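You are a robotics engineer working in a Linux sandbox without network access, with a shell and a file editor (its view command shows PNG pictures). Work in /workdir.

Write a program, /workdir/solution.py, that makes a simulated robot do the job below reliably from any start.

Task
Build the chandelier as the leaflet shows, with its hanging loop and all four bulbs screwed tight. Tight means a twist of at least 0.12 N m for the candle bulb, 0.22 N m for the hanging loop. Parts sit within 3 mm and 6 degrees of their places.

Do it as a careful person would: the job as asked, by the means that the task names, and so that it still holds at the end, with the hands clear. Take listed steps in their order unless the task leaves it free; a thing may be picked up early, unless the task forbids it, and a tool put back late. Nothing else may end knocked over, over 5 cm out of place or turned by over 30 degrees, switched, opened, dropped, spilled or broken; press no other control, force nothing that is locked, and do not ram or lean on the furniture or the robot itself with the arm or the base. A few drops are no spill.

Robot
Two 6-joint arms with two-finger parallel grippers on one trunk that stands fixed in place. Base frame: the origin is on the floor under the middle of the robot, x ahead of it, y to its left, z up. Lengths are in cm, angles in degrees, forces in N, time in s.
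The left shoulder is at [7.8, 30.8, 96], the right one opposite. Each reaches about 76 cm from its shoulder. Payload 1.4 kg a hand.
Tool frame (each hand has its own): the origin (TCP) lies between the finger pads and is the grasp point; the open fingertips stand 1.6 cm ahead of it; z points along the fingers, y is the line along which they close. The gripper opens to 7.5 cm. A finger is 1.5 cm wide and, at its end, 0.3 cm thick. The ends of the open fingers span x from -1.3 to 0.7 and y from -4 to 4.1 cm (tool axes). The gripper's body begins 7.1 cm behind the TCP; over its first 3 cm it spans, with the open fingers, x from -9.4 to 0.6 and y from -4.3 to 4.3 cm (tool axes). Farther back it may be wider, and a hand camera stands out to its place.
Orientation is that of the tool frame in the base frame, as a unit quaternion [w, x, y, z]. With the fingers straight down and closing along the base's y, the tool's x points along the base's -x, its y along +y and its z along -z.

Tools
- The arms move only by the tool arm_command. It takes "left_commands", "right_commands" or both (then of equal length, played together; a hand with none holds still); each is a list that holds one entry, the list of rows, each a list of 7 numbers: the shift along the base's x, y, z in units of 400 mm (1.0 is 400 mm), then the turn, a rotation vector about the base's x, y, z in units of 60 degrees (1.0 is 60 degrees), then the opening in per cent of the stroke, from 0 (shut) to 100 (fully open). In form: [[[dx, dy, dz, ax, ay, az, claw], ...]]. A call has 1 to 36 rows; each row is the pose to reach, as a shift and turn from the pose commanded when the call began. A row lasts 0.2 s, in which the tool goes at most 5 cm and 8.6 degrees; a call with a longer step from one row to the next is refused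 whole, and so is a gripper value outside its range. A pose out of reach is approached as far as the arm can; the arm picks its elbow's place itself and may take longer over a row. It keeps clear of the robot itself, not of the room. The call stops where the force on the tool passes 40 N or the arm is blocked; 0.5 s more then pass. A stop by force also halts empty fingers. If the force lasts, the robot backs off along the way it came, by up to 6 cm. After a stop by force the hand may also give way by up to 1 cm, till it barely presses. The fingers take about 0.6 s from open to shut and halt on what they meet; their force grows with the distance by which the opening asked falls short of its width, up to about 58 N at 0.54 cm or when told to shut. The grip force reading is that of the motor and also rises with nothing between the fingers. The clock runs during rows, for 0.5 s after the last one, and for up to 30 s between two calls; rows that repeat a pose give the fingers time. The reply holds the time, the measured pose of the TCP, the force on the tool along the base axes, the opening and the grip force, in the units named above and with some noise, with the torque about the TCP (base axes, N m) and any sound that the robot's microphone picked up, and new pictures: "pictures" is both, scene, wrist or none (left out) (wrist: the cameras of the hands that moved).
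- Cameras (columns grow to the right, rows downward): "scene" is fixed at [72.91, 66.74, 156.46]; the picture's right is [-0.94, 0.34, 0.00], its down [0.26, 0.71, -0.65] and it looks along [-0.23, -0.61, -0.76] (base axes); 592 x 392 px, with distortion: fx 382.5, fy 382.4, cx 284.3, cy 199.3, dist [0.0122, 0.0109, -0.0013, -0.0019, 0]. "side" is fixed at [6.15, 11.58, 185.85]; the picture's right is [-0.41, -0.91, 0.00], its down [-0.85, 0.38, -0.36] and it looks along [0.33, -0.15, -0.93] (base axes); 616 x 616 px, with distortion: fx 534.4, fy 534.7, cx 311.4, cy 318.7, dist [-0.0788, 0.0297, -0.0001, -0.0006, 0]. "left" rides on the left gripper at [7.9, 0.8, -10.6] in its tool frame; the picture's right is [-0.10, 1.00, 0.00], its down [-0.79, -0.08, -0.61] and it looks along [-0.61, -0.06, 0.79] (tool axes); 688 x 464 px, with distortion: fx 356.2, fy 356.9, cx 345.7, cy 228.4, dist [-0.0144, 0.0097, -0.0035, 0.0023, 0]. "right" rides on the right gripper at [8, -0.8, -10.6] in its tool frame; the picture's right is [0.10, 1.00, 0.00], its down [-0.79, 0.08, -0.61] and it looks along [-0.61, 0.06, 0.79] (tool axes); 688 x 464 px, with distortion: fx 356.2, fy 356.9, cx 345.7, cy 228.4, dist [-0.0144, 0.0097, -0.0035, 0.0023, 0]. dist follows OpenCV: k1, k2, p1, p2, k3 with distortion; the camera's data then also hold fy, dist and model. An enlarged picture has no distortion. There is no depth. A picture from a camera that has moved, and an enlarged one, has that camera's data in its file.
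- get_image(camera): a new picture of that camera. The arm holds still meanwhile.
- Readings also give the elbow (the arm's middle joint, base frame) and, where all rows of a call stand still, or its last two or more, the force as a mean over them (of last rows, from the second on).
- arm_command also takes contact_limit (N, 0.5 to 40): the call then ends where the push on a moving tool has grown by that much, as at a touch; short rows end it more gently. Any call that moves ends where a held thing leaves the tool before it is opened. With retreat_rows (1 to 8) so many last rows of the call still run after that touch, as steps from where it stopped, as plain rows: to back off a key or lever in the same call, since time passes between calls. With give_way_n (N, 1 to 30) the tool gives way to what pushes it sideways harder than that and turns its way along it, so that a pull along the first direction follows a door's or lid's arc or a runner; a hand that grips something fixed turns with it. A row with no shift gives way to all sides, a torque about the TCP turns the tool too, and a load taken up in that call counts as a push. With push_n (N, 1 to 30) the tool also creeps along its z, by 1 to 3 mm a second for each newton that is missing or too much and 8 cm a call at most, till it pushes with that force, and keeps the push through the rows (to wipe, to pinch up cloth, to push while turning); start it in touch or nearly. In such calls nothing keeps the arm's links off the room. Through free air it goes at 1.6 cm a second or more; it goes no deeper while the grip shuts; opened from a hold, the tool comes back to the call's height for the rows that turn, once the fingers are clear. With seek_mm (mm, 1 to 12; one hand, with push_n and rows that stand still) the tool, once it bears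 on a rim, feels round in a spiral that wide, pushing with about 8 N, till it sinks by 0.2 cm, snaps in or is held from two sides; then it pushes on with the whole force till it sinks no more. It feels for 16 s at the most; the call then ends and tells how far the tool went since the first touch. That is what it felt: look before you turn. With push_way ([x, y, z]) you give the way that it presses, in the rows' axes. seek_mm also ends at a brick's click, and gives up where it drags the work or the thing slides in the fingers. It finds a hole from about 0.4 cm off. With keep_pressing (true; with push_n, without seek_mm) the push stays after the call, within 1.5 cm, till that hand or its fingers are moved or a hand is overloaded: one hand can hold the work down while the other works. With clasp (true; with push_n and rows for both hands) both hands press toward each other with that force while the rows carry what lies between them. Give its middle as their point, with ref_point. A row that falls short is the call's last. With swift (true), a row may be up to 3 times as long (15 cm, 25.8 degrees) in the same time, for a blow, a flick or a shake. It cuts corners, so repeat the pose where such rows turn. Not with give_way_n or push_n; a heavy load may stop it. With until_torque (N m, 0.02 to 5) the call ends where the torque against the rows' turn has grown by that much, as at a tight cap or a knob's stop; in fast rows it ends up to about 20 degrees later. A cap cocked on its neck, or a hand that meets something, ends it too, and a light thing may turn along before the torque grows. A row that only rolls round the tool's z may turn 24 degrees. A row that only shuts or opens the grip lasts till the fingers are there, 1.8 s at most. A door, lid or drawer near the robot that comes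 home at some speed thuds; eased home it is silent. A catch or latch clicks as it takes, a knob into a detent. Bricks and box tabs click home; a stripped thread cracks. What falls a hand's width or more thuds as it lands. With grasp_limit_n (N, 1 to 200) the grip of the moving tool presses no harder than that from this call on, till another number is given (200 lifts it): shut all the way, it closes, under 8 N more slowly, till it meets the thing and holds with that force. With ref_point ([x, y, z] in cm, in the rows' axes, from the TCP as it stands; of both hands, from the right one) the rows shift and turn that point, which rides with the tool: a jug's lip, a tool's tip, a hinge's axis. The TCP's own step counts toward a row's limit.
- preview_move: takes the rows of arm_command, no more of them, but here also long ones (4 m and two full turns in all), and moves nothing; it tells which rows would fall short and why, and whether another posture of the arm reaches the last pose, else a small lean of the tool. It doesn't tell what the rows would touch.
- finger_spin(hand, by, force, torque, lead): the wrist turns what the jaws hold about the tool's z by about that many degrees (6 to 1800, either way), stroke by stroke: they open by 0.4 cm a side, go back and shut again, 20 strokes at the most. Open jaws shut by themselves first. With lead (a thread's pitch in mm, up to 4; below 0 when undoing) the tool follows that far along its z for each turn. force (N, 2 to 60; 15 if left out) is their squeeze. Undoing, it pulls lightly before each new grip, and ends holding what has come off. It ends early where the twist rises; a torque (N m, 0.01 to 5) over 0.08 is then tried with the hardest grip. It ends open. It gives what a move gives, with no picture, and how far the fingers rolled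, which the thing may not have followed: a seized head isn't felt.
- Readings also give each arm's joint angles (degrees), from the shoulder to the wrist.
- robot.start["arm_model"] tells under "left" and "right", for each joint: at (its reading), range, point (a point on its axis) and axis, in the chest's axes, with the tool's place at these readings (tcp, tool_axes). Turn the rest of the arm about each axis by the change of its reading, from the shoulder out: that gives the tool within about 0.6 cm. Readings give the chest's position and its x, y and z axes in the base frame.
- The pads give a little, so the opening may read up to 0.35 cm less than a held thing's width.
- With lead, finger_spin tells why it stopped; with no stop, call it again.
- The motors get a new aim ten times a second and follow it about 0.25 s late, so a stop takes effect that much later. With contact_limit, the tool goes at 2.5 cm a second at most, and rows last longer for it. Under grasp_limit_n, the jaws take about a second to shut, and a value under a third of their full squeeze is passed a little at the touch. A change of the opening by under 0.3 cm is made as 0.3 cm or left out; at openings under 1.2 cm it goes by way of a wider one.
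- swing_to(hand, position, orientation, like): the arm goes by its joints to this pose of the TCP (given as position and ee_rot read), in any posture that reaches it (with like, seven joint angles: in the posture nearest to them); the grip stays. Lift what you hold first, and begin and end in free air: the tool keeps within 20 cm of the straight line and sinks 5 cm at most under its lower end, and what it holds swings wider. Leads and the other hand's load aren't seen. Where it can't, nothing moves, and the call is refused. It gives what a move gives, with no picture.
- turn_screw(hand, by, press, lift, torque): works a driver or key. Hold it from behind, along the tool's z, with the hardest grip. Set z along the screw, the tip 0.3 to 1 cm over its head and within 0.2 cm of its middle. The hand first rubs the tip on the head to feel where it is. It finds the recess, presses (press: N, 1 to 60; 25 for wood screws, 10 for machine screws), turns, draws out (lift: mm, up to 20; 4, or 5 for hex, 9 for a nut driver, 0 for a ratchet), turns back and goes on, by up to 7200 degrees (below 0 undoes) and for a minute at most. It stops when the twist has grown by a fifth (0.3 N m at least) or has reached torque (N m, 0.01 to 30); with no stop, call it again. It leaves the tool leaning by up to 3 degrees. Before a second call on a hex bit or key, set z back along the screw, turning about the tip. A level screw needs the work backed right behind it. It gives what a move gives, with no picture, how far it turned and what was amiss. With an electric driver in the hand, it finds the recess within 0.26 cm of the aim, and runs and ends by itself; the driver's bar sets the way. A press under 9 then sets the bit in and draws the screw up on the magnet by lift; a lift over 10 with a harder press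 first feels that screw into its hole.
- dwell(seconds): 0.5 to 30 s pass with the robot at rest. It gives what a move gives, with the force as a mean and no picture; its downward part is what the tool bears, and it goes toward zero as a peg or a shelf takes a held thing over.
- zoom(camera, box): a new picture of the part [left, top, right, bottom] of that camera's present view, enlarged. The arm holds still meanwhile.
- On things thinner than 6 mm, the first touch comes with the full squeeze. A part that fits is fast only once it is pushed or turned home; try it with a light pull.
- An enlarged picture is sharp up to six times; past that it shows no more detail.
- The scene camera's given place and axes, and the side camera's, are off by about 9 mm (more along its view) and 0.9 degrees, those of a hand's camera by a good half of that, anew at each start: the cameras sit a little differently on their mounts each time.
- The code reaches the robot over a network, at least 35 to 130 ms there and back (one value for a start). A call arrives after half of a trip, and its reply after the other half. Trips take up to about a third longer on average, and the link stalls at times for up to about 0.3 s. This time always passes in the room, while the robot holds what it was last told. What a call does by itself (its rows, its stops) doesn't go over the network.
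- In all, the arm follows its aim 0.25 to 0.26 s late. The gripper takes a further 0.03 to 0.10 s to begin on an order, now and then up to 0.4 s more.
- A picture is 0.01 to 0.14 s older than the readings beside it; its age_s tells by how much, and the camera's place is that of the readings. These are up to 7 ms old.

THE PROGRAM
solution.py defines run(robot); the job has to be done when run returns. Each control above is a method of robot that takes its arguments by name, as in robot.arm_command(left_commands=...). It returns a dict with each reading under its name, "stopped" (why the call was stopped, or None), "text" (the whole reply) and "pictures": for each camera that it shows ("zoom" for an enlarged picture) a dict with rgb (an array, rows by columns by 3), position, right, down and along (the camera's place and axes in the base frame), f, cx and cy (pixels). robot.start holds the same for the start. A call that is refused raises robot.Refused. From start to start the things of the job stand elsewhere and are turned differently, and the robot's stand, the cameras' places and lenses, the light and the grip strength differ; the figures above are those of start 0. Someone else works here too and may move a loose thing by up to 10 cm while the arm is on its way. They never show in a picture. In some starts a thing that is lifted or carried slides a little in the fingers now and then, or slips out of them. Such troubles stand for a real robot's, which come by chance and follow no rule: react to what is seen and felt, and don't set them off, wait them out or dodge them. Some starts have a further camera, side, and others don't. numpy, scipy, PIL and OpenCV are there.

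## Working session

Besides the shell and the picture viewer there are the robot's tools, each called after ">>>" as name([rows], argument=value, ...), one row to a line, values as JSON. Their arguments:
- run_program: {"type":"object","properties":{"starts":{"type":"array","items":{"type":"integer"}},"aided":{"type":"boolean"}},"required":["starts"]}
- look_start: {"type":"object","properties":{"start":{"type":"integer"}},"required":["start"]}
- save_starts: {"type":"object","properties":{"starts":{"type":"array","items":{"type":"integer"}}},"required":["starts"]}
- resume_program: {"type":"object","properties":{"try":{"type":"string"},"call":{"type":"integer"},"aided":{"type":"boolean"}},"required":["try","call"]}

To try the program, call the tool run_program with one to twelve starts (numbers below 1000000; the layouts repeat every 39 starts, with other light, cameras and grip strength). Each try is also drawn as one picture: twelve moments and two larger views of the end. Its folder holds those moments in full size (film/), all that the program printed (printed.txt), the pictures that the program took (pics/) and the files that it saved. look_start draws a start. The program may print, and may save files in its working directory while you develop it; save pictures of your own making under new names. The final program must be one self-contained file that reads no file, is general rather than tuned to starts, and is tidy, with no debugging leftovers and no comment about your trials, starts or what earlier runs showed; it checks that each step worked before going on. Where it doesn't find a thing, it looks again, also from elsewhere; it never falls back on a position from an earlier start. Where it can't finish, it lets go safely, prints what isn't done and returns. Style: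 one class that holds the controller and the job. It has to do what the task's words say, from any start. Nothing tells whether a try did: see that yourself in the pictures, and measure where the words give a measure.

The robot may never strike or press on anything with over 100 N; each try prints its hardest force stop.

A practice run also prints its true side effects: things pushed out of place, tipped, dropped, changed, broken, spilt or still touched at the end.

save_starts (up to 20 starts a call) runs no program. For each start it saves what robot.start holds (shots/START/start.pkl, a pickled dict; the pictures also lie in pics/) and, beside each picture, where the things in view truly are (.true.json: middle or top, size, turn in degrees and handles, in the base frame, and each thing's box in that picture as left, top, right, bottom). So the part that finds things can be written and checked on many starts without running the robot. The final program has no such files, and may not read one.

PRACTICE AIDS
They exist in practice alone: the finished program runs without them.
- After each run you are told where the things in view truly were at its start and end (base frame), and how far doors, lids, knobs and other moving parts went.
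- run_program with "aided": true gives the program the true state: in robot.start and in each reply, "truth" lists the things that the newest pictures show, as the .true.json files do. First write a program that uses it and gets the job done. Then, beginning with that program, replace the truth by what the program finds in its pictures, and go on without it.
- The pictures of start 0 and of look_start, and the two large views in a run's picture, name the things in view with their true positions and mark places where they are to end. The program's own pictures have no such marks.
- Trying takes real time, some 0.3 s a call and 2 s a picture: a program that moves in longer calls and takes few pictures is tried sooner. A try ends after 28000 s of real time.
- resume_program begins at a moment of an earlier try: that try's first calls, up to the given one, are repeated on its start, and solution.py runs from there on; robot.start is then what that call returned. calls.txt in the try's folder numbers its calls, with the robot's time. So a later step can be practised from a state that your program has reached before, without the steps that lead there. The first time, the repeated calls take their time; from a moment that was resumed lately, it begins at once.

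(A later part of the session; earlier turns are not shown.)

```bash
cd /workdir; cat src/k_skills*
```

```text
    # ------------------------------------------------------------ handling

    def close_on(self, plan):
        """Go to a thing, see that it is still there, and close the fingers on it."""
        hand, item, arm = plan.hand, plan.item, self.arms[plan.hand]
        before = item.frame
        self.travel(hand, raised(before @ plan.grasp, hover_over(item)), plan.opening)
        if not self.sight_loose(self.look(hand), item):
            raise Setback(f"the {item.kind.name} is not where it was")
        if is_round(item.kind, item.frame):
            item.frame = pose(item.frame[:3, 3], before[:3, :3])
        change = gap(item.frame @ plan.grasp, before @ plan.grasp)
        if length(change[:3]) > 1.2 or length(change[3:]) > 8:
            raise Setback(f"the {item.kind.name} has moved")
        goal = item.frame @ plan.grasp
        self.glide(hand, raised(goal, 1.5))
        self.glide(hand, goal, 0.5)
        miss = gap(self.tool(hand), goal)
        if length(miss[:2]) > 0.25 or miss[2] > 0.25:
            self.glide(hand, goal, 0.5)
        if self.tool(hand)[2, 3] > goal[2, 3] + 0.6:
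            raise Setback(f"the fingers do not get down beside the {item.kind.name}")
        held = inverse(self.tool(hand)) @ item.frame
        if abs(self.grip(hand, 0.0, item.kind.squeeze) - grasps_of(item.kind).width + 0.1) > 0.45:
            self.grip(hand, plan.opening)
            raise Setback(f"the fingers have missed the {item.kind.name}")
        arm.item, arm.held = item, pose(-Y * carry(held, item.kind.grips[0][0])[1]) @ held

    def take(self, plan):
        """Pick a part up, and note how to put it back."""
        hand, item, place = plan.hand, plan.item, plan.item.seat
        self.close_on(plan)
        self.arms[hand].source = Record(hand=hand, item=item, grasp=plan.grasp, opening=plan.opening, goal=item.frame,
                                        holder=item.holder, seat=place, yaw=0.0, drop=0.0)
        item.holder = item.seat = None
        height = item.frame[2, 3] + hover_over(item) + 3.0 * (item.kind is ARM)
        if place:
            place.part, place.done = None, False
            self.rock(hand, raised(item.frame, place.mouth + 0.4), NO_FORCE)
        self.rise(hand, height - item.frame[2, 3])

    def let_go(self, hand, widest=STROKE):
        """Open the fingers a little and rise clear of the thing."""
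        arm = self.arms[hand]
        item, arm.item = arm.item, None
        self.grip(hand, min(widest, girth(item.kind, item.frame) + 1.2))
        self.rise(hand, hover_over(item))

    def set_down(self, plan):
        """Carry the held part to its goal on the table or in a holder."""
        hand, item = plan.hand, plan.item
        self.travel(hand, raised(plan.goal @ plan.grasp, 4.0))
        self.sight_held(hand, [self.look(hand)])
        goal = straight = self.tool_for(hand, plan.goal)
        if np.isinf(self.stand_costs(hand, goal[None], (0, 2), grasps_of(item.kind).width, self.others(item), -0.3))[0]:
            goal = plan.goal @ plan.grasp
            goal = raised(goal, max(0, TABLE - carry(goal @ self.arms[hand].held, item.shape.skin)[:, 2].min()))
        self.glide(hand, raised(goal, 2.0 if plan.holder else 0.6))
        if plan.holder and goal is straight:
            self.rock(hand, plan.goal)
        else:
            self.glide(hand, raised(goal, -0.15), 0.25, force=-0.8 * Z)
        item.frame, item.holder = plan.goal, plan.holder
        try:
            self.let_go(hand, plan.opening)
        finally:
            item.frame = plan.goal
        self.sight_loose(self.look(hand), item)

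    def tool_for(self, hand, frame):
        """The tool's pose that puts the held thing at a pose; a round one may be turned about its own axis."""
        arm = self.arms[hand]
        tool = frame @ inverse(arm.held)
        if arm.item.kind is ARM or arm.item.kind.period and not is_upright(frame):
            return tool
        now = self.tool(hand) @ arm.held
        return pose(frame[:3, 3], swing(now[:3, 2], frame[:3, 2]) @ now[:3, :3]) @ inverse(arm.held)

    def slide_hub(self, plan):
        """Slide the hub over the table with the hand taking about half of its weight."""
        hand, arm = plan.hand, self.arms[plan.hand]
        self.close_on(plan)
        goal = plan.goal @ inverse(arm.held)
        pull = 6 * Z + 2 * unit(gap(goal, self.tool(hand))[:3] * (1, 1, 0))
        try:
            self.follow(hand, [self.joints(hand)], 6 * Z, 0.6)
            for _ in range(3):
                self.glide(hand, goal, 1.0, force=pull, stride=1.2)
                miss = gap(goal, self.tool(hand))[:3] * (1, 1, 0)
                if length(miss) < 0.7:
                    break
                pull = 6 * Z + pull * (1, 1, 0) * 0.6 + np.minimum(1.5 * length(miss), 3) * unit(miss)
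        finally:
            arm.item = None
            self.hub.frame = pose(np.r_[self.hub.frame[:2, 3], TABLE], turn(Z * heading(self.hub.frame[:3, 0])))
            self.release(hand, 4.0)
        self.rise(hand, 6.0)
        self.find_chandelier()

    def rake(self, item):
        """Draw a part that is out of reach nearer, with the shut fingers pressed on its top."""
        plan = self.choose_rake(item)
        if np.isinf(plan.cost):
            raise Setback(f"no hand can move the {item.kind.name}")
        hand, before = plan.hand, middle_of(item)
        self.travel(hand, raised(plan.tool, 3.0), 0.0)
        self.glide(hand, plan.tool, 0.5)
        try:
            self.glide(hand, raised(plan.tool, -0.3), 0.2, force=-2 * Z)
            self.glide(hand, pose(plan.pull - 0.3 * Z) @ plan.tool, 0.4, force=0.3 * plan.pull - 2 * Z)
        finally:
            item.frame = pose((gap(self.tool(hand), plan.tool)[:3]) * (1, 1, 0)) @ item.frame
        self.rise(hand, 5.0)
        view = self.look_at(middle_of(item), 26)
        if view and self.sight_loose(view, item) and length(middle_of(item) - before) < 1.0:
            raise Setback(f"the {item.kind.name} has not come nearer")

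    def aim_at(self, hand, place):
        """Look at the held part and its seat together. Returns the seat's pose as this hand sees it."""
        item, base = self.arms[hand].item, self.base_of(place)
        mouth = carry(raised(self.seat_pose(place), place.mouth), place.kind.tip)
        views = [self.look(hand), self.look(hand, (mouth + middle_of(item)) / 2, 6.5 if place.kind is ARM else 5.0)]
        if not self.sight_held(hand, views):
            raise Setback(f"the {item.kind.name} does not sit in the hand as it should")
        frame = self.sight_base(views, base, mouth)
        if frame is None:
            self.seats_in_doubt = True
            raise Setback(f"the seat of the {item.kind.name} is not where it was")
        return pose((frame @ place.frame)[:3, 3], turn(Z * heading(frame[:3, 0])) @ place.frame[:3, :3])

    def tipped(self, hand, frame, lean, shift):
        """The tool's pose that puts the held part at a pose, leant about its tip by a vector (degrees) and shifted."""
        tip = carry(frame, self.arms[hand].item.kind.tip)
        return pose(tip + shift, turn(np.cross(Z, lean))) @ pose(-tip) @ self.tool_for(hand, frame)

    def tip_from(self, hand, frame):
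        """How far the held part's tip is from where it would be with the part at a pose."""
        item = self.arms[hand].item
        return carry(item.frame, item.kind.tip) - carry(frame, item.kind.tip)

    def best_way(self, hand, mouth, ways, costs):
        """The way across a mouth along which the hand sweeps the held part best, and the part's lean for it."""
        item = self.arms[hand].item
        leans = ways * (TIPPING if item.kind.peg else -TIPPING)
        tools = np.array([self.tipped(hand, mouth, lean, 0.5 * Z) for lean in leans])
        best = self.stand_costs(hand, tools, [0], grasps_of(item.kind).width, self.others(item), -0.5, costs).argmin()
        return ways[best], leans[best]

    def touch_down(self, hand, mouth, way, lean, short, depth):
        """Set the leant part on the mouth of its seat, short of the middle. Returns the height of its tip there."""
        for _ in range(3):
            self.glide(hand, self.tipped(hand, mouth, lean, 0.5 * Z - short * way), 0.3)
            self.glide(hand, self.tipped(hand, mouth, lean, -depth * Z - short * way), 0.2, force=-1.2 * Z)
            touch = self.tip_from(hand, mouth)
            if touch[2] < -0.6 or abs(touch @ np.cross(Z, way)) < 0.15 and abs(touch @ way + short) < 0.2:
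                break
        return touch[2]

    def feel_in(self, hand, place, attempt):
        """Tip the held part, set it on the mouth of its seat short of the middle, and sweep it on while righting it.

        Its low edge dips in and so leads it to the middle. Returns the seat's pose if the part has sunk in."""
        mouth = raised(self.aim_at(hand, place), place.mouth)
        outward = unit((mouth[:3, 3] - foot(hand)) * (1, 1, 0))
        ways = about(2, np.arange(45, 360, 90)) @ mouth[:3, 0] if place.kind is ARM else about(2, YAWS[::3]) @ outward
        way, lean = self.best_way(hand, mouth, ways, 3 * np.abs(ways @ outward) + attempt * self.random.uniform(0, 2, len(ways)))
        self.glide(hand, self.tipped(hand, mouth, lean, Z - 0.25 * way), 0.6)
        mouth = raised(self.aim_at(hand, place), place.mouth)
        self.touch_down(hand, mouth, way, lean, 0.25, 0.2)
        leant, ahead, depth, push = (np.interp(range(16), (0, 5, 12, 15), values) for values in SWEEP)
        tools = np.array([self.tipped(hand, mouth, a * lean, b * way - c * Z) for a, b, c in zip(leant, ahead, depth)])
        self.follow(hand, self.readings(hand, tools), push[:, None] * way - 1.2 * Z)
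        end = self.tip_from(hand, mouth)
        if end[2] < -0.45 and length(end[:2]) < (0.9 if place.kind is ARM and end[2] < -0.6 else 0.45):
            return pose(end * (1, 1, 0) - place.mouth * Z) @ mouth
        return None

    def press(self, hand, mouth, lean, shift, push):
        """Press the leant part lightly toward a place at its seat's mouth. Returns where its tip has got to.

        A jolt as the thread takes may stop the arm, which then goes on."""
        tool = self.tipped(hand, mouth, lean, shift)
        try:
            self.glide(hand, tool, 0.1, force=push - 1.2 * Z)
        except Setback:
            self.glide(hand, tool, 0.1, force=push - 1.2 * Z)
        return self.tip_from(hand, mouth)

    def feel_socket(self, hand, place, attempt):
        """Set the held bulb's pin on the rim of its socket and move it across, step by step, till it drops in.

        It moves along the camera's line of sight, where the aim is least sure. Returns the seat's pose if the pin
        has sunk to where the thread begins; beside the socket it would sink further."""
        over = self.tool_for(hand, raised(self.seat_pose(place), place.mouth + HOVER))
        ahead = unit(np.cross(over[:3, 1], Z))
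        ahead *= np.copysign(1, ahead @ over[:3, :3] @ (0.3, 0, 1))
        self.glide(hand, self.choose_lookout(hand, place, over, ahead), 0.8)
        mouth = raised(self.aim_at(hand, place), place.mouth)
        self.glide(hand, over, 0.8)
        mouth = pose((0.0, 0.0, 0.25, -0.25, 0.0)[attempt] * np.cross(Z, ahead)) @ mouth
        way, lean = self.best_way(hand, mouth, np.array([ahead, -ahead]), np.roll((0.0, 5.0), attempt))
        rim = self.touch_down(hand, mouth, way, lean, 0.6, 0.45)
        if rim < -0.5:
            return None
        for along in (-0.25, 0.0, 0.25, 0.55):
            entry = self.press(hand, mouth, lean, along * way + (rim - 0.3) * Z, 0.8 * way)
            if entry[2] < rim - 0.22:
                break
        bottom = entry * (1, 1, 0) + (rim - 0.8) * Z
        tip = self.press(hand, mouth, 0 * lean, bottom, NO_FORCE)
        if min(entry[2], tip[2]) < rim - 0.22 and tip[2] > rim - 0.52:
            with contextlib.suppress(Setback):
                self.rock(hand, pose(bottom) @ mouth, -1.5 * Z)
            tip = self.tip_from(hand, mouth)
        if 0.45 < rim - tip[2] < 0.92 and length(tip[:2]) < 0.8:
            return pose(tip * (1, 1, 0) - place.mouth * Z) @ mouth
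        return None

    def rock(self, hand, frame, force=-2.5 * Z):
        """Take the held part up or down to a pose, rocking it less and less so that it does not bind."""
        height = self.tip_from(hand, frame)[2]
        shares = np.linspace(1, 0, 20)
        leans = about(2, 1080 * shares) @ X * 2.0 * np.minimum(2 * shares, 1)[:, None]
        tools = [self.tipped(hand, frame, lean, height * max(2 * share - 1, 0) * Z) for lean, share in zip(leans, shares)]
        self.follow(hand, self.readings(hand, np.array(tools)), force)

    def lower(self, hand, place, goal):
        """Take a part that has entered its seat on down to a pose. Returns whether it may be let go there."""
        if not place.thread and place.kind is not ARM:
            self.glide(hand, self.tool_for(hand, goal), 0.8, force=-0.5 * Z)
        for _ in range(2):
            if self.tip_from(hand, goal)[2] > 0.4:
                self.rock(hand, goal)
        miss = self.tip_from(hand, goal)
        return miss[2] < 0.6 and length(miss[:2]) < 0.6 if place.kind is ARM else miss[2] < 0.6 + place.mouth / 2

    def insert(self, plan):
        """Bring the held part to its seat and let it go there."""
        hand, place, item = plan.hand, plan.seat, plan.item
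        turned = pose(axes=turn(Z * plan.yaw))
        self.travel(hand, raised(self.seat_pose(place) @ turned @ plan.grasp, place.mouth + HOVER))
        for attempt in range(5):
            frame = (self.feel_socket if place.kind is BULB else self.feel_in)(hand, place, attempt)
            if frame is not None and self.lower(hand, place, raised(frame, plan.drop)):
                break
            self.draw_back(hand)
        else:
            self.seats_in_doubt = True
            raise Setback(f"the {place.kind.name} does not go onto its seat")
        axes = frame[:3, :3] if place.kind is ARM else turn(Z * heading(item.frame[:3, 0]))
        self.follow(hand, [self.joints(hand)], -0.5 * Z, 0.3)
        try:
            self.let_go(hand)
        finally:
            item.frame = pose(self.seat_pose(place)[:3, 3] + plan.drop * bool(place.thread) * Z, axes)
            item.seat, place.part, place.turned = place, item, 0.0

    def twist(self, hand):
        """The torque (N m) that holds the hand back in a clockwise turn, beyond its own friction."""
        return self.state[hand + "_torque"][2] - WRIST_DRAG

    def circle(self, plan, item, yaw, force=None):
        """Take the hand round the axis of a standing part to a yaw."""
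        yaws = np.linspace(plan.yaw, yaw, int(abs(yaw - plan.yaw) / 7) + 2)[1:]
        tools, plan.yaw = turning_tools(item.kind, item.frame, yaws, plan.tilt), yaw
        self.follow(plan.hand, readings_for(plan.hand, tools, self.arms[plan.hand].errors), force)

    def stroke(self, plan, item):
        """Grip a part on its thread and turn it as far as the hand can. Returns whether it has got tight.

        As it comes home the steps get smaller, and the hand presses so that the table holds the chandelier."""
        hand, place, thread = plan.hand, item.seat, item.seat.thread
        floor = self.seat_pose(place)[2, 3]
        try:
            if self.grip(hand, 0.0, thread.squeeze) < item.kind.grips[0][2] - 0.8:
                raise Setback(f"the fingers have missed the {item.kind.name}")
            while plan.yaw > plan.low:
                step = min(plan.yaw - plan.low, 4 if plan.firm else np.clip(thread.home - 60 - place.turned, 10, 65))
                sink = np.clip(item.frame[2, 3] - floor, 0, step / 360 * thread.pitch)
                item.frame = raised(spun(item.frame, item.frame[:3, 3], -step), -sink)
                place.turned += step
                self.circle(plan, item, plan.yaw - step, -(50 if plan.firm else 25) * thread.twist * Z)
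                twist = self.twist(hand)
                plan.firm = plan.firm + 1 if twist > 0.11 else 0
                if plan.firm > 1 and twist > thread.twist + max(0.06, 0.28 - 0.04 * plan.firm):
                    return True
            return False
        finally:
            self.release(hand, plan.opening)

    def screw(self, item):
        """Turn a part that stands on its thread, stroke by stroke. Returns whether it has got tight."""
        plan, place = self.choose_strokes(item.kind, item.frame, self.others(item)), item.seat
        if np.isinf(plan.cost):
            raise Setback(f"no hand can turn the {item.kind.name}")
        plan.yaw, plan.firm, limit, tight = plan.entry, 0, place.turned + 2100, False
        self.travel(plan.hand, raised(turning_tools(item.kind, item.frame, plan.yaw, plan.tilt), 4.5), plan.opening)
        if self.height_of(self.look(plan.hand), item) is None and self.setbacks < 2:
            raise Setback(f"the {item.kind.name} does not show on its thread")
        self.glide(plan.hand, turning_tools(item.kind, item.frame, plan.yaw, plan.tilt), 0.8)
        while not tight and place.turned < limit:
            start = plan.high - ((plan.high - heading(item.frame[:3, 0])) % 180 if item.kind.period else 0)
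            self.circle(plan, item, start if start > plan.low + 15 else plan.high)
            tight = self.stroke(plan, item)
        self.circle(plan, item, plan.entry)
        self.rise(plan.hand, 5.5)
        return tight
```

```bash
cd /workdir; cat src/l_job*
```

```text
    # ------------------------------------------------------------ the steps

    def set_aside(self, item, places, site, reserved=()):
        plan = self.choose_spot(item, places, site, reserved)
        if np.isfinite(plan.cost):
            self.take(plan)
            self.set_down(plan)
            return
        view = self.look_at(middle_of(item), 26)
        if view and not self.sight_loose(view, item):
            raise Setback(f"the {item.kind.name} is not where it was")
        if np.isfinite(self.ease(item, self.others(item))):
            raise Setback(f"there is no better place for the {item.kind.name}")
        self.rake(item)

    def in_the_way(self, site, lane):
        """The loose parts that lie where the chandelier is to stand or pass, or that it would put out of reach."""
        whole, found = self.built(site), []
        for step in self.steps[1:]:
            then = self.built(site, step[0].kind)
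            for item in self.loose(step[0].kind):
                touches = max(overlap(item, other) for other in then + whole[:5] + lane) > -1.0
                if not touches and length(middle_of(item) - site[:3, 3]) < 28:
                    rest = [other for other in self.others(item) if other is not self.hub and other.kind is not ARM]
                    touches = self.ease(item, rest + then) > self.ease(item, rest) + 3.5
                if touches:
                    found.append((item, step))
        return found

    def make_room(self):
        """One move toward a hub that stands at its site with nothing in the way. Once it has an arm, it stays."""
        if not self.comb([HUB, ARM], np.array([35.0, 0.0, TABLE])):
            raise Setback("the hub or an arm is not to be found")
        self.hub = next(item for item in self.things if item.kind is HUB)
        if len(self.group()) > 1:
            self.site = Record(cost=0.0, frame=self.hub.frame, start=self.hub.frame, stays=True)
        site = self.site = self.site if self.site and self.site.start is self.hub.frame else self.choose_site()
        if np.isinf(site.cost):
            raise Setback("there is no room to build the chandelier")
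        count = 0 if site.stays else int(length(site.frame[:3, 3] - self.hub.frame[:3, 3]) / 2) + 2
        lane = [thing(HUB, pose(place)) for place in np.linspace(self.hub.frame[:3, 3], site.frame[:3, 3], count)[1:]]
        blocking = self.in_the_way(site.frame, lane)
        if blocking:
            costs = [self.ease(item, self.others(item)) + self.setbacks * self.random.uniform(0, 4) for item, _ in blocking]
            self.set_aside(*blocking[int(np.argmin(costs))], site.frame, lane)
        elif not site.stays:
            self.slide_hub(self.choose_slide(site.frame))
        else:
            self.cleared = self.hub.frame

    def has_room(self):
        """Whether the hub stands about where room was made for it."""
        return self.cleared is not None and length(gap(self.hub.frame, self.cleared) / (3, 3, 3, 90, 90, 15)) < 1

    def loose(self, sort):
        return [item for item in self.things if item.kind is sort and not item.seat]

    def mount(self, step):
        """One move toward a finished step: fetch a part and fit it, or see a fitted one home. Returns whether all is done.

        An arm that no hand can turn far enough for its seat gets there by way of another seat."""
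        sort = step[0].kind
        if self.seats_in_doubt:
            self.find_seats()
        if all(place.done or not place.part for place in step):
            if sort is ARM and not self.has_room():
                self.make_room()
                return False
            if not self.loose(sort) and not self.comb([sort], self.hub.frame[:3, 3], True):
                raise Setback(f"the next {sort.name} is not to be found")
            empty, fitted = [place for place in step if not place.part], [place.part for place in step if place.part]
            plan = self.choose(self.loose(sort), empty)
            if sort is ARM and fitted and plan.cost > 10 + 3 * self.setbacks:
                plan = min(plan, self.choose(fitted, empty), key=lambda plan: plan.cost)
            if np.isinf(plan.cost):
                self.set_aside(plan.item, [plan.seat], self.hub.frame)
                return False
            self.take(plan)
            self.insert(plan)
            plan.seat.effort = plan.cost + 3
        self.finish(next(place for place in step if place.part and not place.done))
        return all(place.done for place in step)

    def finish(self, place):
        """See that the part on a seat is there and home, and screw it tight if it has a thread."""
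        item, name = place.part, place.kind.name
        height = self.inspect(item, item.frame[2, 3] - self.seat_pose(place)[2, 3])
        if height is None:
            self.forget(item)
            if self.comb([item.kind], middle_of(item), True):
                place.part = None
                raise Setback(f"the {name} has fallen off its seat")
            self.things.append(item)
        self.draw_back(min(SIDE, key=lambda hand: self.arms[hand].parked))
        place.tries += 1
        if place.thread:
            tight = self.screw(item)
            if not place.base:
                self.find_chandelier()
            height = self.inspect(item)
            if not tight and (height or 0) > 0.5:
                item.seat = place.part = None
            if not tight or (height or 0) > 0.3 and place.tries < 2:
                raise Setback(f"the {name} is not tight on its seat")
        elif (height or 0) > 0.15 + 0.1 * place.tries and np.isfinite(self.ease(item, self.others(item))):
            item.seat = place.part = None
            raise Setback(f"the {name} has stuck above its place")
        place.done, place.seen = True, height is not None

    def recover(self):
        """Get the hands empty and clear: a held part goes back to where it was, and one that has fallen is looked for."""
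        for hand, arm in self.arms.items():
            item = arm.item
            if item and self.grip(hand, 0.0, item.kind.squeeze) < 0.4:
                arm.item = None
                self.forget(item)
            self.draw_back(hand)
            if arm.item:
                (self.insert if arm.source.seat else self.set_down)(arm.source)
            elif item:
                self.comb([item.kind], middle_of(item), True)

    def persist(self, move, moves):
        """Repeat a move till it tells that its work is done, recovering from setbacks. Returns whether it has got there."""
        for _ in range(moves):
            try:
                self.recover()
                done, self.setbacks = move(), 0
                if done:
                    return True
            except Setback as trouble:
                print(f"Setback: {trouble}.")
                self.setbacks += 1
                if self.setbacks > 6:
                    break
        return False

    def leave(self):
        """Put down what is still held and take the hands away."""
        self.recover()
        for hand in SIDE:
            self.park(hand)
        return True

    def build(self):
        going = self.hub or self.persist(self.survey, 3)
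        for step in self.steps:
            going = going and (all(place.done for place in step) or self.persist(functools.partial(self.mount, step), 45))
        self.setbacks = 0
        self.persist(self.leave, 4)
        faults = [f"{place.kind.name} not {'seen in its place' if place.done else 'fitted'}"
                  for step in self.steps for place in step if not (place.done and place.seen)]
        print(f"Not done: {', '.join(faults)}." if faults else "The chandelier is built.")


def run(robot):
    Builder(robot).build()
```

```bash
cd /workdir; cat src/j_plan.py src/g_room.py
```

```text
    # ------------------------------------------------------------ planning

    def rooms(self, hand, joints, tool_balls, obstacles):
        """For each posture, the room that the arm has to the table's top, to its ends and to each obstacle."""
        arm, table = self.arms[hand], self.table
        centres, radii = arm_balls(hand, joints, arm.errors, tool_balls)
        ends = np.minimum(centres[..., 1] - table.right, table.left - centres[..., 1]) + 1.5
        return np.c_[(centres[..., 2] - table.top - radii).min(1), (ends - radii).min(1),
                     clearances(centres, radii, [arm.trunk, *obstacles])]

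    def stand_costs(self, hand, tools, lifts, opening, obstacles, least=0.3, costs=0.0):
        """What it costs the hand to be at each pose, at each of the lifts above it: infinite where it cannot."""
        costs = np.broadcast_to(costs, tools.shape[:-2]).astype(float).ravel()
        flat, balls = tools.reshape(-1, 4, 4), hand_balls(min(opening, STROKE))
        postures = np.zeros((len(lifts), len(flat), 6))
        for lift, joints in zip(lifts, postures):
            some = np.isfinite(costs)
            joints[some] = readings_for(hand, raised(flat[some], lift), self.arms[hand].errors)
            room = joint_room(joints[some])
            costs[some] += np.where(room > 2, 3 * np.exp(-np.abs(room) / 7) / len(lifts), np.inf)
        for joints in postures:
            some = np.isfinite(costs)
            if some.any():
                rooms = self.rooms(hand, joints[some], balls, obstacles) - least
                rooms[:, 0] += 0.2
                crowding = np.exp(-np.abs(rooms) / 0.6) @ np.r_[1.0, np.full(rooms.shape[1] - 1, 3.0)]
                costs[some] += np.where(rooms.min(1) > 0, crowding, np.inf)
        return costs.reshape(tools.shape[:-2])

    def pick_costs(self, hand, item, frames, obstacles):
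        """For a thing at each of these poses: the cost of each grasp, and the opening that it takes.

        Where no grasp is clear the fingers may graze other things, the more so after setbacks."""
        grasps = grasps_of(item.kind)
        tools = frames[..., None, None, None, :, :] @ grasps.tools
        steep = np.where(tools[..., 2, 2] < -0.5, grasps.costs, np.inf)
        costs, openings, width = np.full(steep.shape, np.inf), np.zeros(steep.shape), girth(item.kind, item.frame)
        grazing = np.r_[np.full(3, -0.15), np.full(len(obstacles), -0.15 * min(1 + self.setbacks, 5))]
        for extra, least, penalty in ((2.4, 0.3, 0.0), (1.1, 0.3, 1.0), (0.6, grazing, 8.0)):
            open_to = np.where(costs > penalty + 1.5, steep + penalty, np.inf)
            if penalty < 2 or costs.min() > penalty:
                these = self.stand_costs(hand, tools, (0, hover_over(item)), width + extra, obstacles, least, open_to)
                costs, openings = np.minimum(costs, these), np.where(these < costs, width + extra, openings)
        return costs, openings

    def ease(self, item, obstacles):
        """The cost of the best grasp of a thing by either hand."""
        return min(self.pick_costs(hand, item, item.frame, obstacles)[0].min() for hand in SIDE)

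    def seat_costs(self, hand, place, frame, obstacles):
        """For a seat at this pose and each grasp: the cost, the drop, and the yaw by which the part is turned there."""
        grasps = grasps_of(place.kind)
        tools, opening = frame @ grasps.tools, girth(place.kind, frame) + 1.2
        sensible = np.isfinite(grasps.costs).any(-1, keepdims=True) & (np.abs(TILTS[:, None]) <= 90)
        above = self.stand_costs(hand, tools, [place.mouth + HOVER], opening, obstacles, costs=np.where(sensible, 0, np.inf))
        costs = np.array([self.stand_costs(hand, tools, [drop], opening, obstacles, costs=above) + 0.25 * drop
                          for drop in place.drops])
        costs, drops = costs.min(0), np.array(place.drops)[costs.argmin(0)]
        if place.kind is ARM:
            return costs, drops, np.zeros(costs.shape)
        best = np.broadcast_to(costs.argmin(-1)[..., None], costs.shape)
        return np.take_along_axis(costs, best, -1), np.take_along_axis(drops, best, -1), YAWS[best] - YAWS

    def others(self, item):
        return [other for other in self.things if other is not item]

    def seat_pose(self, place, site=None):
        """Where a seat is, or would be with the hub at a site."""
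        if site is None:
            return self.base_of(place).frame @ place.frame
        return (site @ place.base.frame if place.base else site) @ place.frame

    def built(self, site, sort=None):
        """The chandelier at a site as it stands when the turn of this kind has come."""
        steps = itertools.takewhile(lambda step: step[0].kind is not sort, self.steps)
        return [thing(HUB, site)] + [thing(place.kind, self.seat_pose(place, site)) for step in steps for place in step]

    def choose(self, items, places):
        """The best way to bring one of these parts to one of these empty seats, such that the others stay possible."""
        sort = places[0].kind
        plans = [[Record(cost=np.inf, item=item, seat=place) for place in places] for item in items]
        for hand in SIDE:
            picks = [self.pick_costs(hand, item, item.frame, self.others(item)) for item in items]
            fixed = [item for item in self.things if item.kind is not sort or item.seat]
            for column, place in enumerate(places if any(np.isfinite(pick[0]).any() for pick in picks) else ()):
                costs, drops, yaws = self.seat_costs(hand, place, self.seat_pose(place), fixed)
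                for row, (pick, openings) in enumerate(picks):
                    total = pick + costs + 0.3 * self.arms[hand].parked + (items[row].seat.effort if items[row].seat else 0)
                    total += self.setbacks * (self.random.uniform(0, 1.5, len(YAWS)) + self.random.uniform())
                    best, plan = np.unravel_index(total.argmin(), total.shape), plans[row][column]
                    if total[best] < plan.cost:
                        vars(plan).update(cost=total[best], hand=hand, grasp=grasps_of(sort).tools[best],
                                          opening=openings[best], drop=drops[best], yaw=yaws[best])
        pairs = zip(*linear_sum_assignment([[min(plan.cost, 40) for plan in row] for row in plans]))
        return min((plans[row][column] for row, column in pairs), key=lambda plan: plan.cost)

    def choose_spot(self, item, places, site, reserved=()):
        """The best way to set a part down elsewhere, from where it can be brought to one of the seats."""
        sort, grasps = item.kind, grasps_of(item.kind)
        later = [other for other in self.others(item) if other is not self.hub and not other.seat] + self.built(site, sort)
        around = later + self.group()
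        fixed = [other for other in later if other.kind is not sort]
        picks = {hand: self.pick_costs(hand, item, item.frame, self.others(item)) for hand in SIDE}
        usable = {hand: np.min([self.seat_costs(hand, place, self.seat_pose(place, site), fixed)[0] for place in places], 0)
                  for hand in SIDE}
        hands = [hand for hand in SIDE if np.isfinite(picks[hand][0]).any()]
        rest = min(sort.rests + sort.fallen, key=lambda rest: abs(rest[2, 2] - item.frame[2, 2]))
        turns = about(2, [0.0] if is_round(sort, rest) else YAWS)
        grid = np.mgrid[self.table.near + 7:62:2.0, self.table.right + 9:self.table.left - 9:2.0].reshape(2, -1).T
        grid = np.c_[grid, np.full(len(grid), TABLE)]
        size = np.linalg.norm(carry(rest, sort.shape.skin)[:, :2], axis=1).max()
        room = clearances(grid[:, None] + 2 * Z, np.array([size]), [*around, *reserved, *self.built(site)]).min(1)
        reach = {hand: np.linalg.norm(grid - foot(hand) * (1, 1, 0) - TABLE * Z, axis=1) for hand in SIDE}
        worth = np.where(room > 1.2, 4 * np.exp(-np.abs(room) / 2), np.inf) + np.linalg.norm(grid - middle_of(item), axis=1) / 40
        for some in (hands, [hand for hand in SIDE if np.isfinite(usable[hand]).any()]):
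            worth += np.min([((reach[hand] - 38) / 14) ** 4 for hand in some] or [np.inf], 0)
        best = Record(cost=np.inf)
        for count in range(24):
            spot = worth.argmin()
            if np.isinf(worth[spot]) or best.cost < 6 + count / 2 and count > 3:
                break
            frames = poses(grid[spot], turns) @ rest
            there = {hand: self.pick_costs(hand, item, frames, around)[0] for hand in SIDE}
            onward = np.min([(there[hand] + usable[hand]).reshape(len(frames), -1).min(1) for hand in SIDE], 0)
            for hand in hands:
                put = there[hand] if sort.period else there[hand].min(-1, keepdims=True)
                total = picks[hand][0] + put + np.minimum(onward, 30)[:, None, None, None] + worth[spot]
                index = np.unravel_index(total.argmin(), total.shape)
                if total[index] < best.cost:
                    spin = 0 if sort.period else YAWS[there[hand][index[:3]].argmin()] - YAWS[index[3]]
                    best = Record(cost=total[index], item=item, hand=hand, grasp=grasps.tools[index[1:]],
                                  opening=picks[hand][1][index[1:]], holder=None,
                                  goal=frames[index[0]] @ pose(axes=turn(Z * spin)))
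            worth[np.linalg.norm(grid - grid[spot], axis=1) < 5] = np.inf
        return best

    def choose_lookout(self, hand, place, over, ahead):
        """Where, near its pose over a seat, the hand's camera sees most of that seat past the held part."""
        arm, aside = self.arms[hand], np.cross(Z, ahead)
        others, mount = self.others(arm.item), nudge(MOUNT[hand], arm.errors[15:])
        steps = np.array([np.r_[side * aside - back * ahead + lift * Z, dip * aside]
                          for back, side, lift, dip in itertools.product((0, 2.5, 5, 7.5), (0, -3, 3), (0, 3, -2, -4), (0, 25))
                          if lift >= -0.6 * back * (back > 4)])
        costs = np.linalg.norm(steps * ([0.12] * 3 + [0.07] * 3), axis=1)
        halfway, tools = (np.array([nudge(over, step * share) for step in steps]) for share in (0.5, 1.0))
        costs[np.isinf(self.stand_costs(hand, halfway, [0], 3.4, others))] = np.inf
        costs = self.stand_costs(hand, tools, [0], 3.4, others, 0.5, costs)
        for k in np.flatnonzero(np.isfinite(costs)):
            view = Record(**{**vars(arm.lens), "frame": tools[k] @ mount, "mount": mount, "opening": 3.4})
            block_view(view, others + [thing(arm.item.kind, tools[k] @ arm.held)])
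            for part in self.group(self.base_of(place)):
                costs[k] -= (4 if part.kind is SLEEVE else 2) * outline(view, part.shape, part.frame, part).share
        return tools[costs.argmin()]

    def choose_strokes(self, sort, frame, obstacles):
        """The hand and tilt that turn a standing part about its axis best, and the yaws that the strokes may take."""
        yaws, opening = np.arange(0, 360, 5.0), 2 * np.abs(sort.shape.skin[:, :2]).max() + 1.6
        tilts = np.array([0.0, -8, 8, -16, 16, -25, 25, -35, 35])
        tools, best = turning_tools(sort, frame, yaws, tilts[:, None]), Record(cost=np.inf)
        for hand in SIDE:
            low = self.stand_costs(hand, tools, [0], opening, obstacles, 0.5)
            entries = self.stand_costs(hand, tools, [4.5], opening, obstacles, costs=low)
            for tilt, costs, entry in zip(tilts, low, entries):
                order = np.roll(np.arange(len(yaws)), -np.isinf(costs).argmax())
                for possible, run in itertools.groupby(order, lambda k: np.isfinite(costs[k])):
                    run = list(run)
                    cost = 100 / len(run) + abs(tilt) / 10 + 0.2 * entry[run].min() + 0.3 * self.arms[hand].parked
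                    cost += 3 * (5 * len(run) <= sort.period)
                    if possible and len(run) > 8 and cost < best.cost:
                        best = Record(cost=cost, hand=hand, tilt=tilt, opening=opening, low=yaws[run[0]],
                                      high=yaws[run[0]] + 5 * (len(run) - 1), entry=yaws[run[0]] + 5 * entry[run].argmin())
        return best

    def choose_slide(self, site):
        """The best way to slide the hub to a site, and the poses that it passes."""
        hub, best = self.hub, Record(cost=np.inf)
        fixed = [item for item in self.others(hub) if item.kind is ARM or not item.kind.grips]
        step = gap(site, hub.frame)
        for hand in SIDE:
            pick, openings = self.pick_costs(hand, hub, hub.frame, self.others(hub))
            for angle in wrap(step[5], 90) + np.array([-90, 0, 90]):
                frames = np.array([nudge(hub.frame, np.r_[step[:2], 0, 0, 0, angle] * share) for share in np.linspace(0, 1, 5)])
                total = pick + abs(angle) / 60
                for frame in frames[1:]:
                    total = self.stand_costs(hand, frame @ grasps_of(HUB).tools, (0, 3), 3.4, fixed, 1.0, total)
                index = np.unravel_index(total.argmin(), total.shape)
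                if total[index] < best.cost:
                    best = Record(cost=total[index], item=hub, hand=hand, grasp=grasps_of(HUB).tools[index],
                                  opening=openings[index], goal=frames[-1])
        return best

    def choose_rake(self, item):
        """The best way to press the fingertips on a part's top and draw it toward the arm."""
        top = np.r_[middle_of(item)[:2], carry(item.frame, item.shape.skin)[:, 2].max()]
        tilts, leans = np.arange(-45, 46, 7.5)[:, None, None], np.arange(-60, 61, 7.5)[:, None]
        axes, best = aim(YAWS, tilts, leans).reshape(-1, 3, 3), Record(cost=np.inf)
        tools = poses(top - 1.6 * axes[..., 2], axes)
        for hand in SIDE:
            pull = 6 * unit((foot(hand) - top) * (1, 1, 0))
            costs = 6 * (1 + axes[:, 2, 2]) + 2 * np.abs(axes[:, 2, 0])
            for shift in (0 * pull, pull):
                costs = self.stand_costs(hand, pose(shift) @ tools, (0, 3), 0.0, self.others(item), costs=costs)
            if costs.min() < best.cost:
                best = Record(cost=costs.min(), hand=hand, tool=tools[costs.argmin()], pull=pull)
        return best

    def choose_site(self):
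        """Where to build: clear of what is fixed, within easy reach, and with little to be moved for it."""
        hub, arms = self.hub, self.steps[0]
        x, y, yaw = np.mgrid[self.table.near + 9:52:1.5, -27:27.1:1.5, 0:90:15].reshape(3, -1)
        sites = np.vstack([hub.frame[None], poses(np.c_[x, y, np.full(len(x), TABLE)], about(2, yaw))])
        spokes = np.array([place.frame[:3, 0] for place in arms])
        balls = np.vstack([(0, 0, 2, 5.2), np.c_[8 * spokes + 4 * Z, [1.5] * 4], np.c_[12.6 * spokes + 3 * Z, [2.7] * 4]])
        centres = balls[:, :3] @ sites[:, :3, :3].transpose(0, 2, 1) + sites[:, None, :3, 3]
        way = sites[:, :3, 3] - hub.frame[:3, 3]
        lane = hub.frame[:3, 3] + 2 * Z + way[:, None] * np.linspace(0.1, 1, 8)[:, None]
        around = self.others(hub)
        movable = np.array([bool(item.kind.grips) and item.kind is not ARM for item in around])
        room, lane_room = clearances(centres, balls[:, 3], around), clearances(lane, np.full(8, 5.2), around)
        lane_room[0] = FIELD_REACH
        tubes = centres[:, 5:, :2]
        reach = np.array([np.linalg.norm(tubes - foot(hand)[:2], axis=2) for hand in SIDE])
        rack = next(item for item in self.things if item.kind is ARM)
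        rack_hand = int(rack.frame[1, 3] < 0)
        edge = tubes[..., 0].min(1) - self.table.near
        slack = np.r_[0.0, np.ones(len(x))]
        costs = ((np.maximum(reach.min(0) - 41, 0) / 4) ** 2).sum(1) + ((np.maximum(reach[rack_hand] - 48, 0) / 5) ** 2).sum(1)
        costs += (np.maximum(24 - tubes[..., 0], 0) ** 2).sum(1) / 12 + 3 * np.exp(-np.abs(room[:, ~movable].min(1)) / 1.5)
        costs += (np.minimum(room - 1.5, lane_room - 1.2)[:, movable] < 0).sum(1) + slack * (3 + np.linalg.norm(way, axis=1) / 20)
        costs[(edge < 1.3 + 1.5 * slack) | (room[:, ~movable].min(1) < 0.5 + slack) | (lane_room[:, ~movable].min(1) < 0.3)] = np.inf
        fixed = [item for item, loose in zip(around, movable) if not loose]
        hand = list(SIDE)[rack_hand]
        picks = [self.pick_costs(hand, item, item.frame, [other for other in fixed if other is not item])[0]
                 for item in fixed if item.kind is ARM]
        best = Record(cost=np.inf, start=None)
        for _ in range(12):
            index = costs.argmin()
            if costs[index] >= best.cost:
                break
            site, cost = sites[index], costs[index]
            costs[(np.linalg.norm(way - way[index], axis=1) < 2.5) & (np.abs(wrap(np.r_[1e3, yaw] - np.r_[1e3, yaw][index], 90)) < 16) & (slack == slack[index])] = np.inf
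            built = self.built(site)
            seats = [self.seat_costs(hand, place, self.seat_pose(place, site), fixed + built[:1])[0] for place in arms]
            ways = np.array([[min((pick + seat).min(), 14) for seat in seats] for pick in picks])
            cost += 0.4 * np.maximum(ways[linear_sum_assignment(ways)] - 4, 0).sum()
            for place in (place for step in self.steps for place in step if cost < best.cost):
                frame = self.seat_pose(place, site)
                if place.thread:
                    standing = [item for item in built + fixed if length(item.frame[:3, 3] - frame[:3, 3]) > 0.1]
                    cost += 0.2 * self.choose_strokes(place.kind, frame, standing).cost
            slide = self.choose_slide(site) if index and cost < best.cost else None
            if cost < best.cost and (not slide or np.isfinite(slide.cost)):
                best = Record(cost=cost, frame=site, start=hub.frame, stays=not index)
        return best
# ---------------------------------------------------------------- room to move

# Balls (x, y, z, radius) that fill the links. A finger's are in rows: z, radius, first x, last x, count.
FINGER_ROWS = ((1.3, 0.2, -0.45, 0.45, 2), (0.6, 0.27, -1.15, 0.45, 3), (-0.3, 0.35, -1.85, 0.35, 3),
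               (-1.4, 0.45, -2.8, 0.25, 3), (-2.8, 0.75, -3.8, 0.0, 3), (-4.5, 1.1, -5.6, -0.4, 3), (-5.8, 1.35, -8.2, -0.7, 4))
BODY_BALLS = ([(x, y, -8.3, 1.5) for x in (-8, -5.7, -3.2, -0.9) for y in (-3, -1, 1, 3)]
              + [(-4.45, 0, -11.5, 3.1), (-4.45, 0, -15.5, 3.1), (-8.3, 0, -10.2, 1.6), (8.3, 0, -12, 2.5)]
              + [(x, 0, -12.5, 0.9) for x in (1, 3, 5)])
LINK_BALLS = (np.array([(0, 0, UPPER_ARM, 5.0)]), np.array([(x, 0, 6, 4.8) for x in (0, 6, 12, 18)], float),
              np.array([(0, 0, 0, 4.6), (3, 0, -WRIST, 3.9), (7, 0, -WRIST, 3.9)]))
PARK = np.array([-45.0, -35.0, 115.0, 75.0, 90.0, 0.0])
YAWS, TILTS = np.arange(-180, 180, 15.0), np.arange(-150, 151, 7.5)


def hand_balls(opening):
    fingers = [(x, side * (opening / 2 + radius), z, radius) for z, radius, first, last, count in FINGER_ROWS
               for x in np.linspace(first, last, count) for side in (1, -1)]
    balls = np.array(fingers + BODY_BALLS)
    balls[:, 3] += 0.04 * np.maximum(-balls[:, 2], 0)
    return balls


def arm_balls(hand, joints, errors, tool_balls):
    """Centres and radii of the balls of an arm for each row of joint readings."""
    frames = foot_error(hand, errors) @ np.array(links(hand, joints + joint_errors(hand, joints, errors, 0.0)))
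    balls = (*LINK_BALLS, tool_balls)
    centres = [some[:, :3] @ frame[:, :3, :3].transpose(0, 2, 1) + frame[:, None, :3, 3] for frame, some in zip(frames, balls)]
    return np.concatenate(centres, 1), np.vstack(balls)[:, 3]


def clearances(centres, radii, obstacles):
    """For each row of balls, the room between them and each obstacle."""
    result = np.full((len(centres), len(obstacles)), FIELD_REACH)
    points = centres.reshape(-1, 3)
    squares, sizes = (points ** 2).sum(1), np.tile(radii, len(centres))
    for k, item in enumerate(obstacles):
        middle = middle_of(item)
        near = np.flatnonzero(squares - 2 * points @ middle + middle @ middle < (item.shape.radius + sizes + 4) ** 2)
        if len(near):
            room = np.full(len(points), FIELD_REACH)
            room[near] = distance_to(item.shape, carry(inverse(item.frame), points[near])) - sizes[near]
            result[:, k] = room.reshape(len(centres), -1).min(1)
    return result


def trunk_for(hand):
    """The robot as this hand has to avoid it: its plate, mast and the arms' feet, and the other arm at rest."""
    centres, radii = arm_balls(OTHER[hand], PARK[None], ERROR_MEAN, hand_balls(STROKE))
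    blocks = [((-30, -44, 60), (15.5, 44, 90)), ((-8, -6, 90), (6, 6, 190)),
              ((centres[0] - radii[:, None]).min(0), (centres[0] + radii[:, None]).max(0))]
    blocks += [(foot(side) - (5.5, 5.5, 6), foot(side) + (5.5, 5.5, 5)) for side in SIDE]
    shape = union(*[hull(list(itertools.product(*zip(*block)))) for block in blocks])
    return Record(shape=shape, frame=np.eye(4))


def grasps_of(sort):
    """The ways to hold a kind, by grip, tilt and yaw: the tool's pose in the thing's frame, and what each costs.

    Where the tip lies aside of the grip, the fingers should close along that line: so the camera sees the tip."""
    if sort.grasps is None:
        axes = aim(YAWS[None, :], TILTS[:, None])
        tools = np.array([poses(np.array(point) - ahead * axes[..., 2], axes) for point, ahead, _ in sort.grips])
        balls = hand_balls(sort.grips[0][2])
        balls[-len(BODY_BALLS):, 3] += 0.9
        centres = balls[:, :3] @ np.swapaxes(tools[..., :3, :3], -1, -2) + tools[..., None, :3, 3]
        room = (distance_to(sort.shape, centres.reshape(-1, 3)).reshape(centres.shape[:-1]) - balls[:, 3]).min(-1)
        costs = np.minimum((TILTS[:, None] / 45) ** 2, 4) + 0.2 * np.arange(len(tools))[:, None, None]
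        askew = np.cos(np.radians(YAWS)) ** 2 * (sort.grips[0][0][0] > 0)
        costs = costs + 4 * askew + 12 * (askew > 0.3)
        sort.grasps = Record(tools=tools, costs=np.where(room > -0.3, costs, np.inf), width=sort.grips[0][2])
    return sort.grasps


def turning_tools(sort, frame, yaws, tilts):
    """The tool's poses for turning a standing part about its axis, with the fingertips clear of what it sits on."""
    (point, ahead, _), axes = sort.grips[0], aim(yaws, tilts)
    return poses(carry(frame, point) - max(ahead, 1.9 - point[2]) * axes[..., 2], axes)


def girth(sort, frame):
    """The width past which the fingers come down to their grip on a thing at this pose."""
    return max(sort.grips[0][2], sort.wide * is_upright(frame))


def hover_over(item):
    """How far the hand rises from a thing till its fingers are clear of it."""
    top = carry(item.frame, item.shape.skin)[:, 2].max()
    return float(np.clip(top - carry(item.frame, item.kind.grips[0][0])[2] + 2.8, 4.5, 7.5))


def joint_steps(hand, start, end, stride):
    """Joint angles from start to end, so close that the tool goes a stride (cm) or twice as many degrees at most."""
    tools = links(hand, np.linspace(start, end, 9))[3]
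    shift = np.linalg.norm(np.diff(tools[:, :3, 3], axis=0), axis=1).max()
    cosine = ((tools[1:, :3, :3] * tools[:-1, :3, :3]).sum((1, 2)).min() - 1) / 2
    count = 8 * max(shift, np.degrees(np.arccos(min(cosine, 1))) / 2) / stride
    return np.linspace(start, end, int(count) + 2)[1:]


def find_way(hand, start, goal, free, random):
    """Joint angles to pass between two postures, such that free() holds all along; None if there is no way."""
    def grow(tree, target):
        """Extend the tree's nearest branch toward a target. Returns whether it has got there."""
        branch = min(tree, key=lambda branch: length((branch[-1] - target) * (1, 1, 0.9, 0.5, 0.4, 0.3)))
        steps = joint_steps(hand, branch[-1], target, 0.9)
        count = np.r_[free(steps), False].argmin()
        if count == len(steps) or count > 2:
            tree.append(branch + [target if count == len(steps) else steps[2 * count // 3]])
        return count == len(steps)

    trees = [[start]], [[goal]]
    if grow(trees[0], goal):
        return [goal]
    for attempt in range(500):
        tree, other = trees[attempt % 2], trees[1 - attempt % 2]
        near = tree[random.integers(len(tree))][-1]
        stray = random.normal((0, -0.7, -0.3, 0.3, 0, 0), (0.8, 1, 1.3, 1, 0.6, 1.0)) * random.choice((1.5, 4, 8, 14))
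        known = len(tree)
        pull = max(0, random.uniform(-0.5, 0.4)) * (other[0][0] - near)
        grow(tree, np.clip(near + pull + stray, LOWEST + 2, HIGHEST - 2))
        if len(tree) > known and grow(other, tree[-1][-1]):
            way = trees[0][-1] + trees[1][-1][-2::-1]
            break
    else:
        return None
    for _ in range(8 * len(way)):
        first, last = np.sort(random.uniform(-0.3, len(way) - 0.7, 2).clip(0, len(way) - 1))
        ends = [np.array([np.interp(at, range(len(way)), angles) for angles in np.transpose(way)]) for at in (first, last)]
        if np.ceil(last) - np.floor(first) > 1 and free(joint_steps(hand, *ends, 0.9)).all():
            way = way[:int(np.ceil(first))] + ends + way[int(last) + 1:]
    return way[1:]
```

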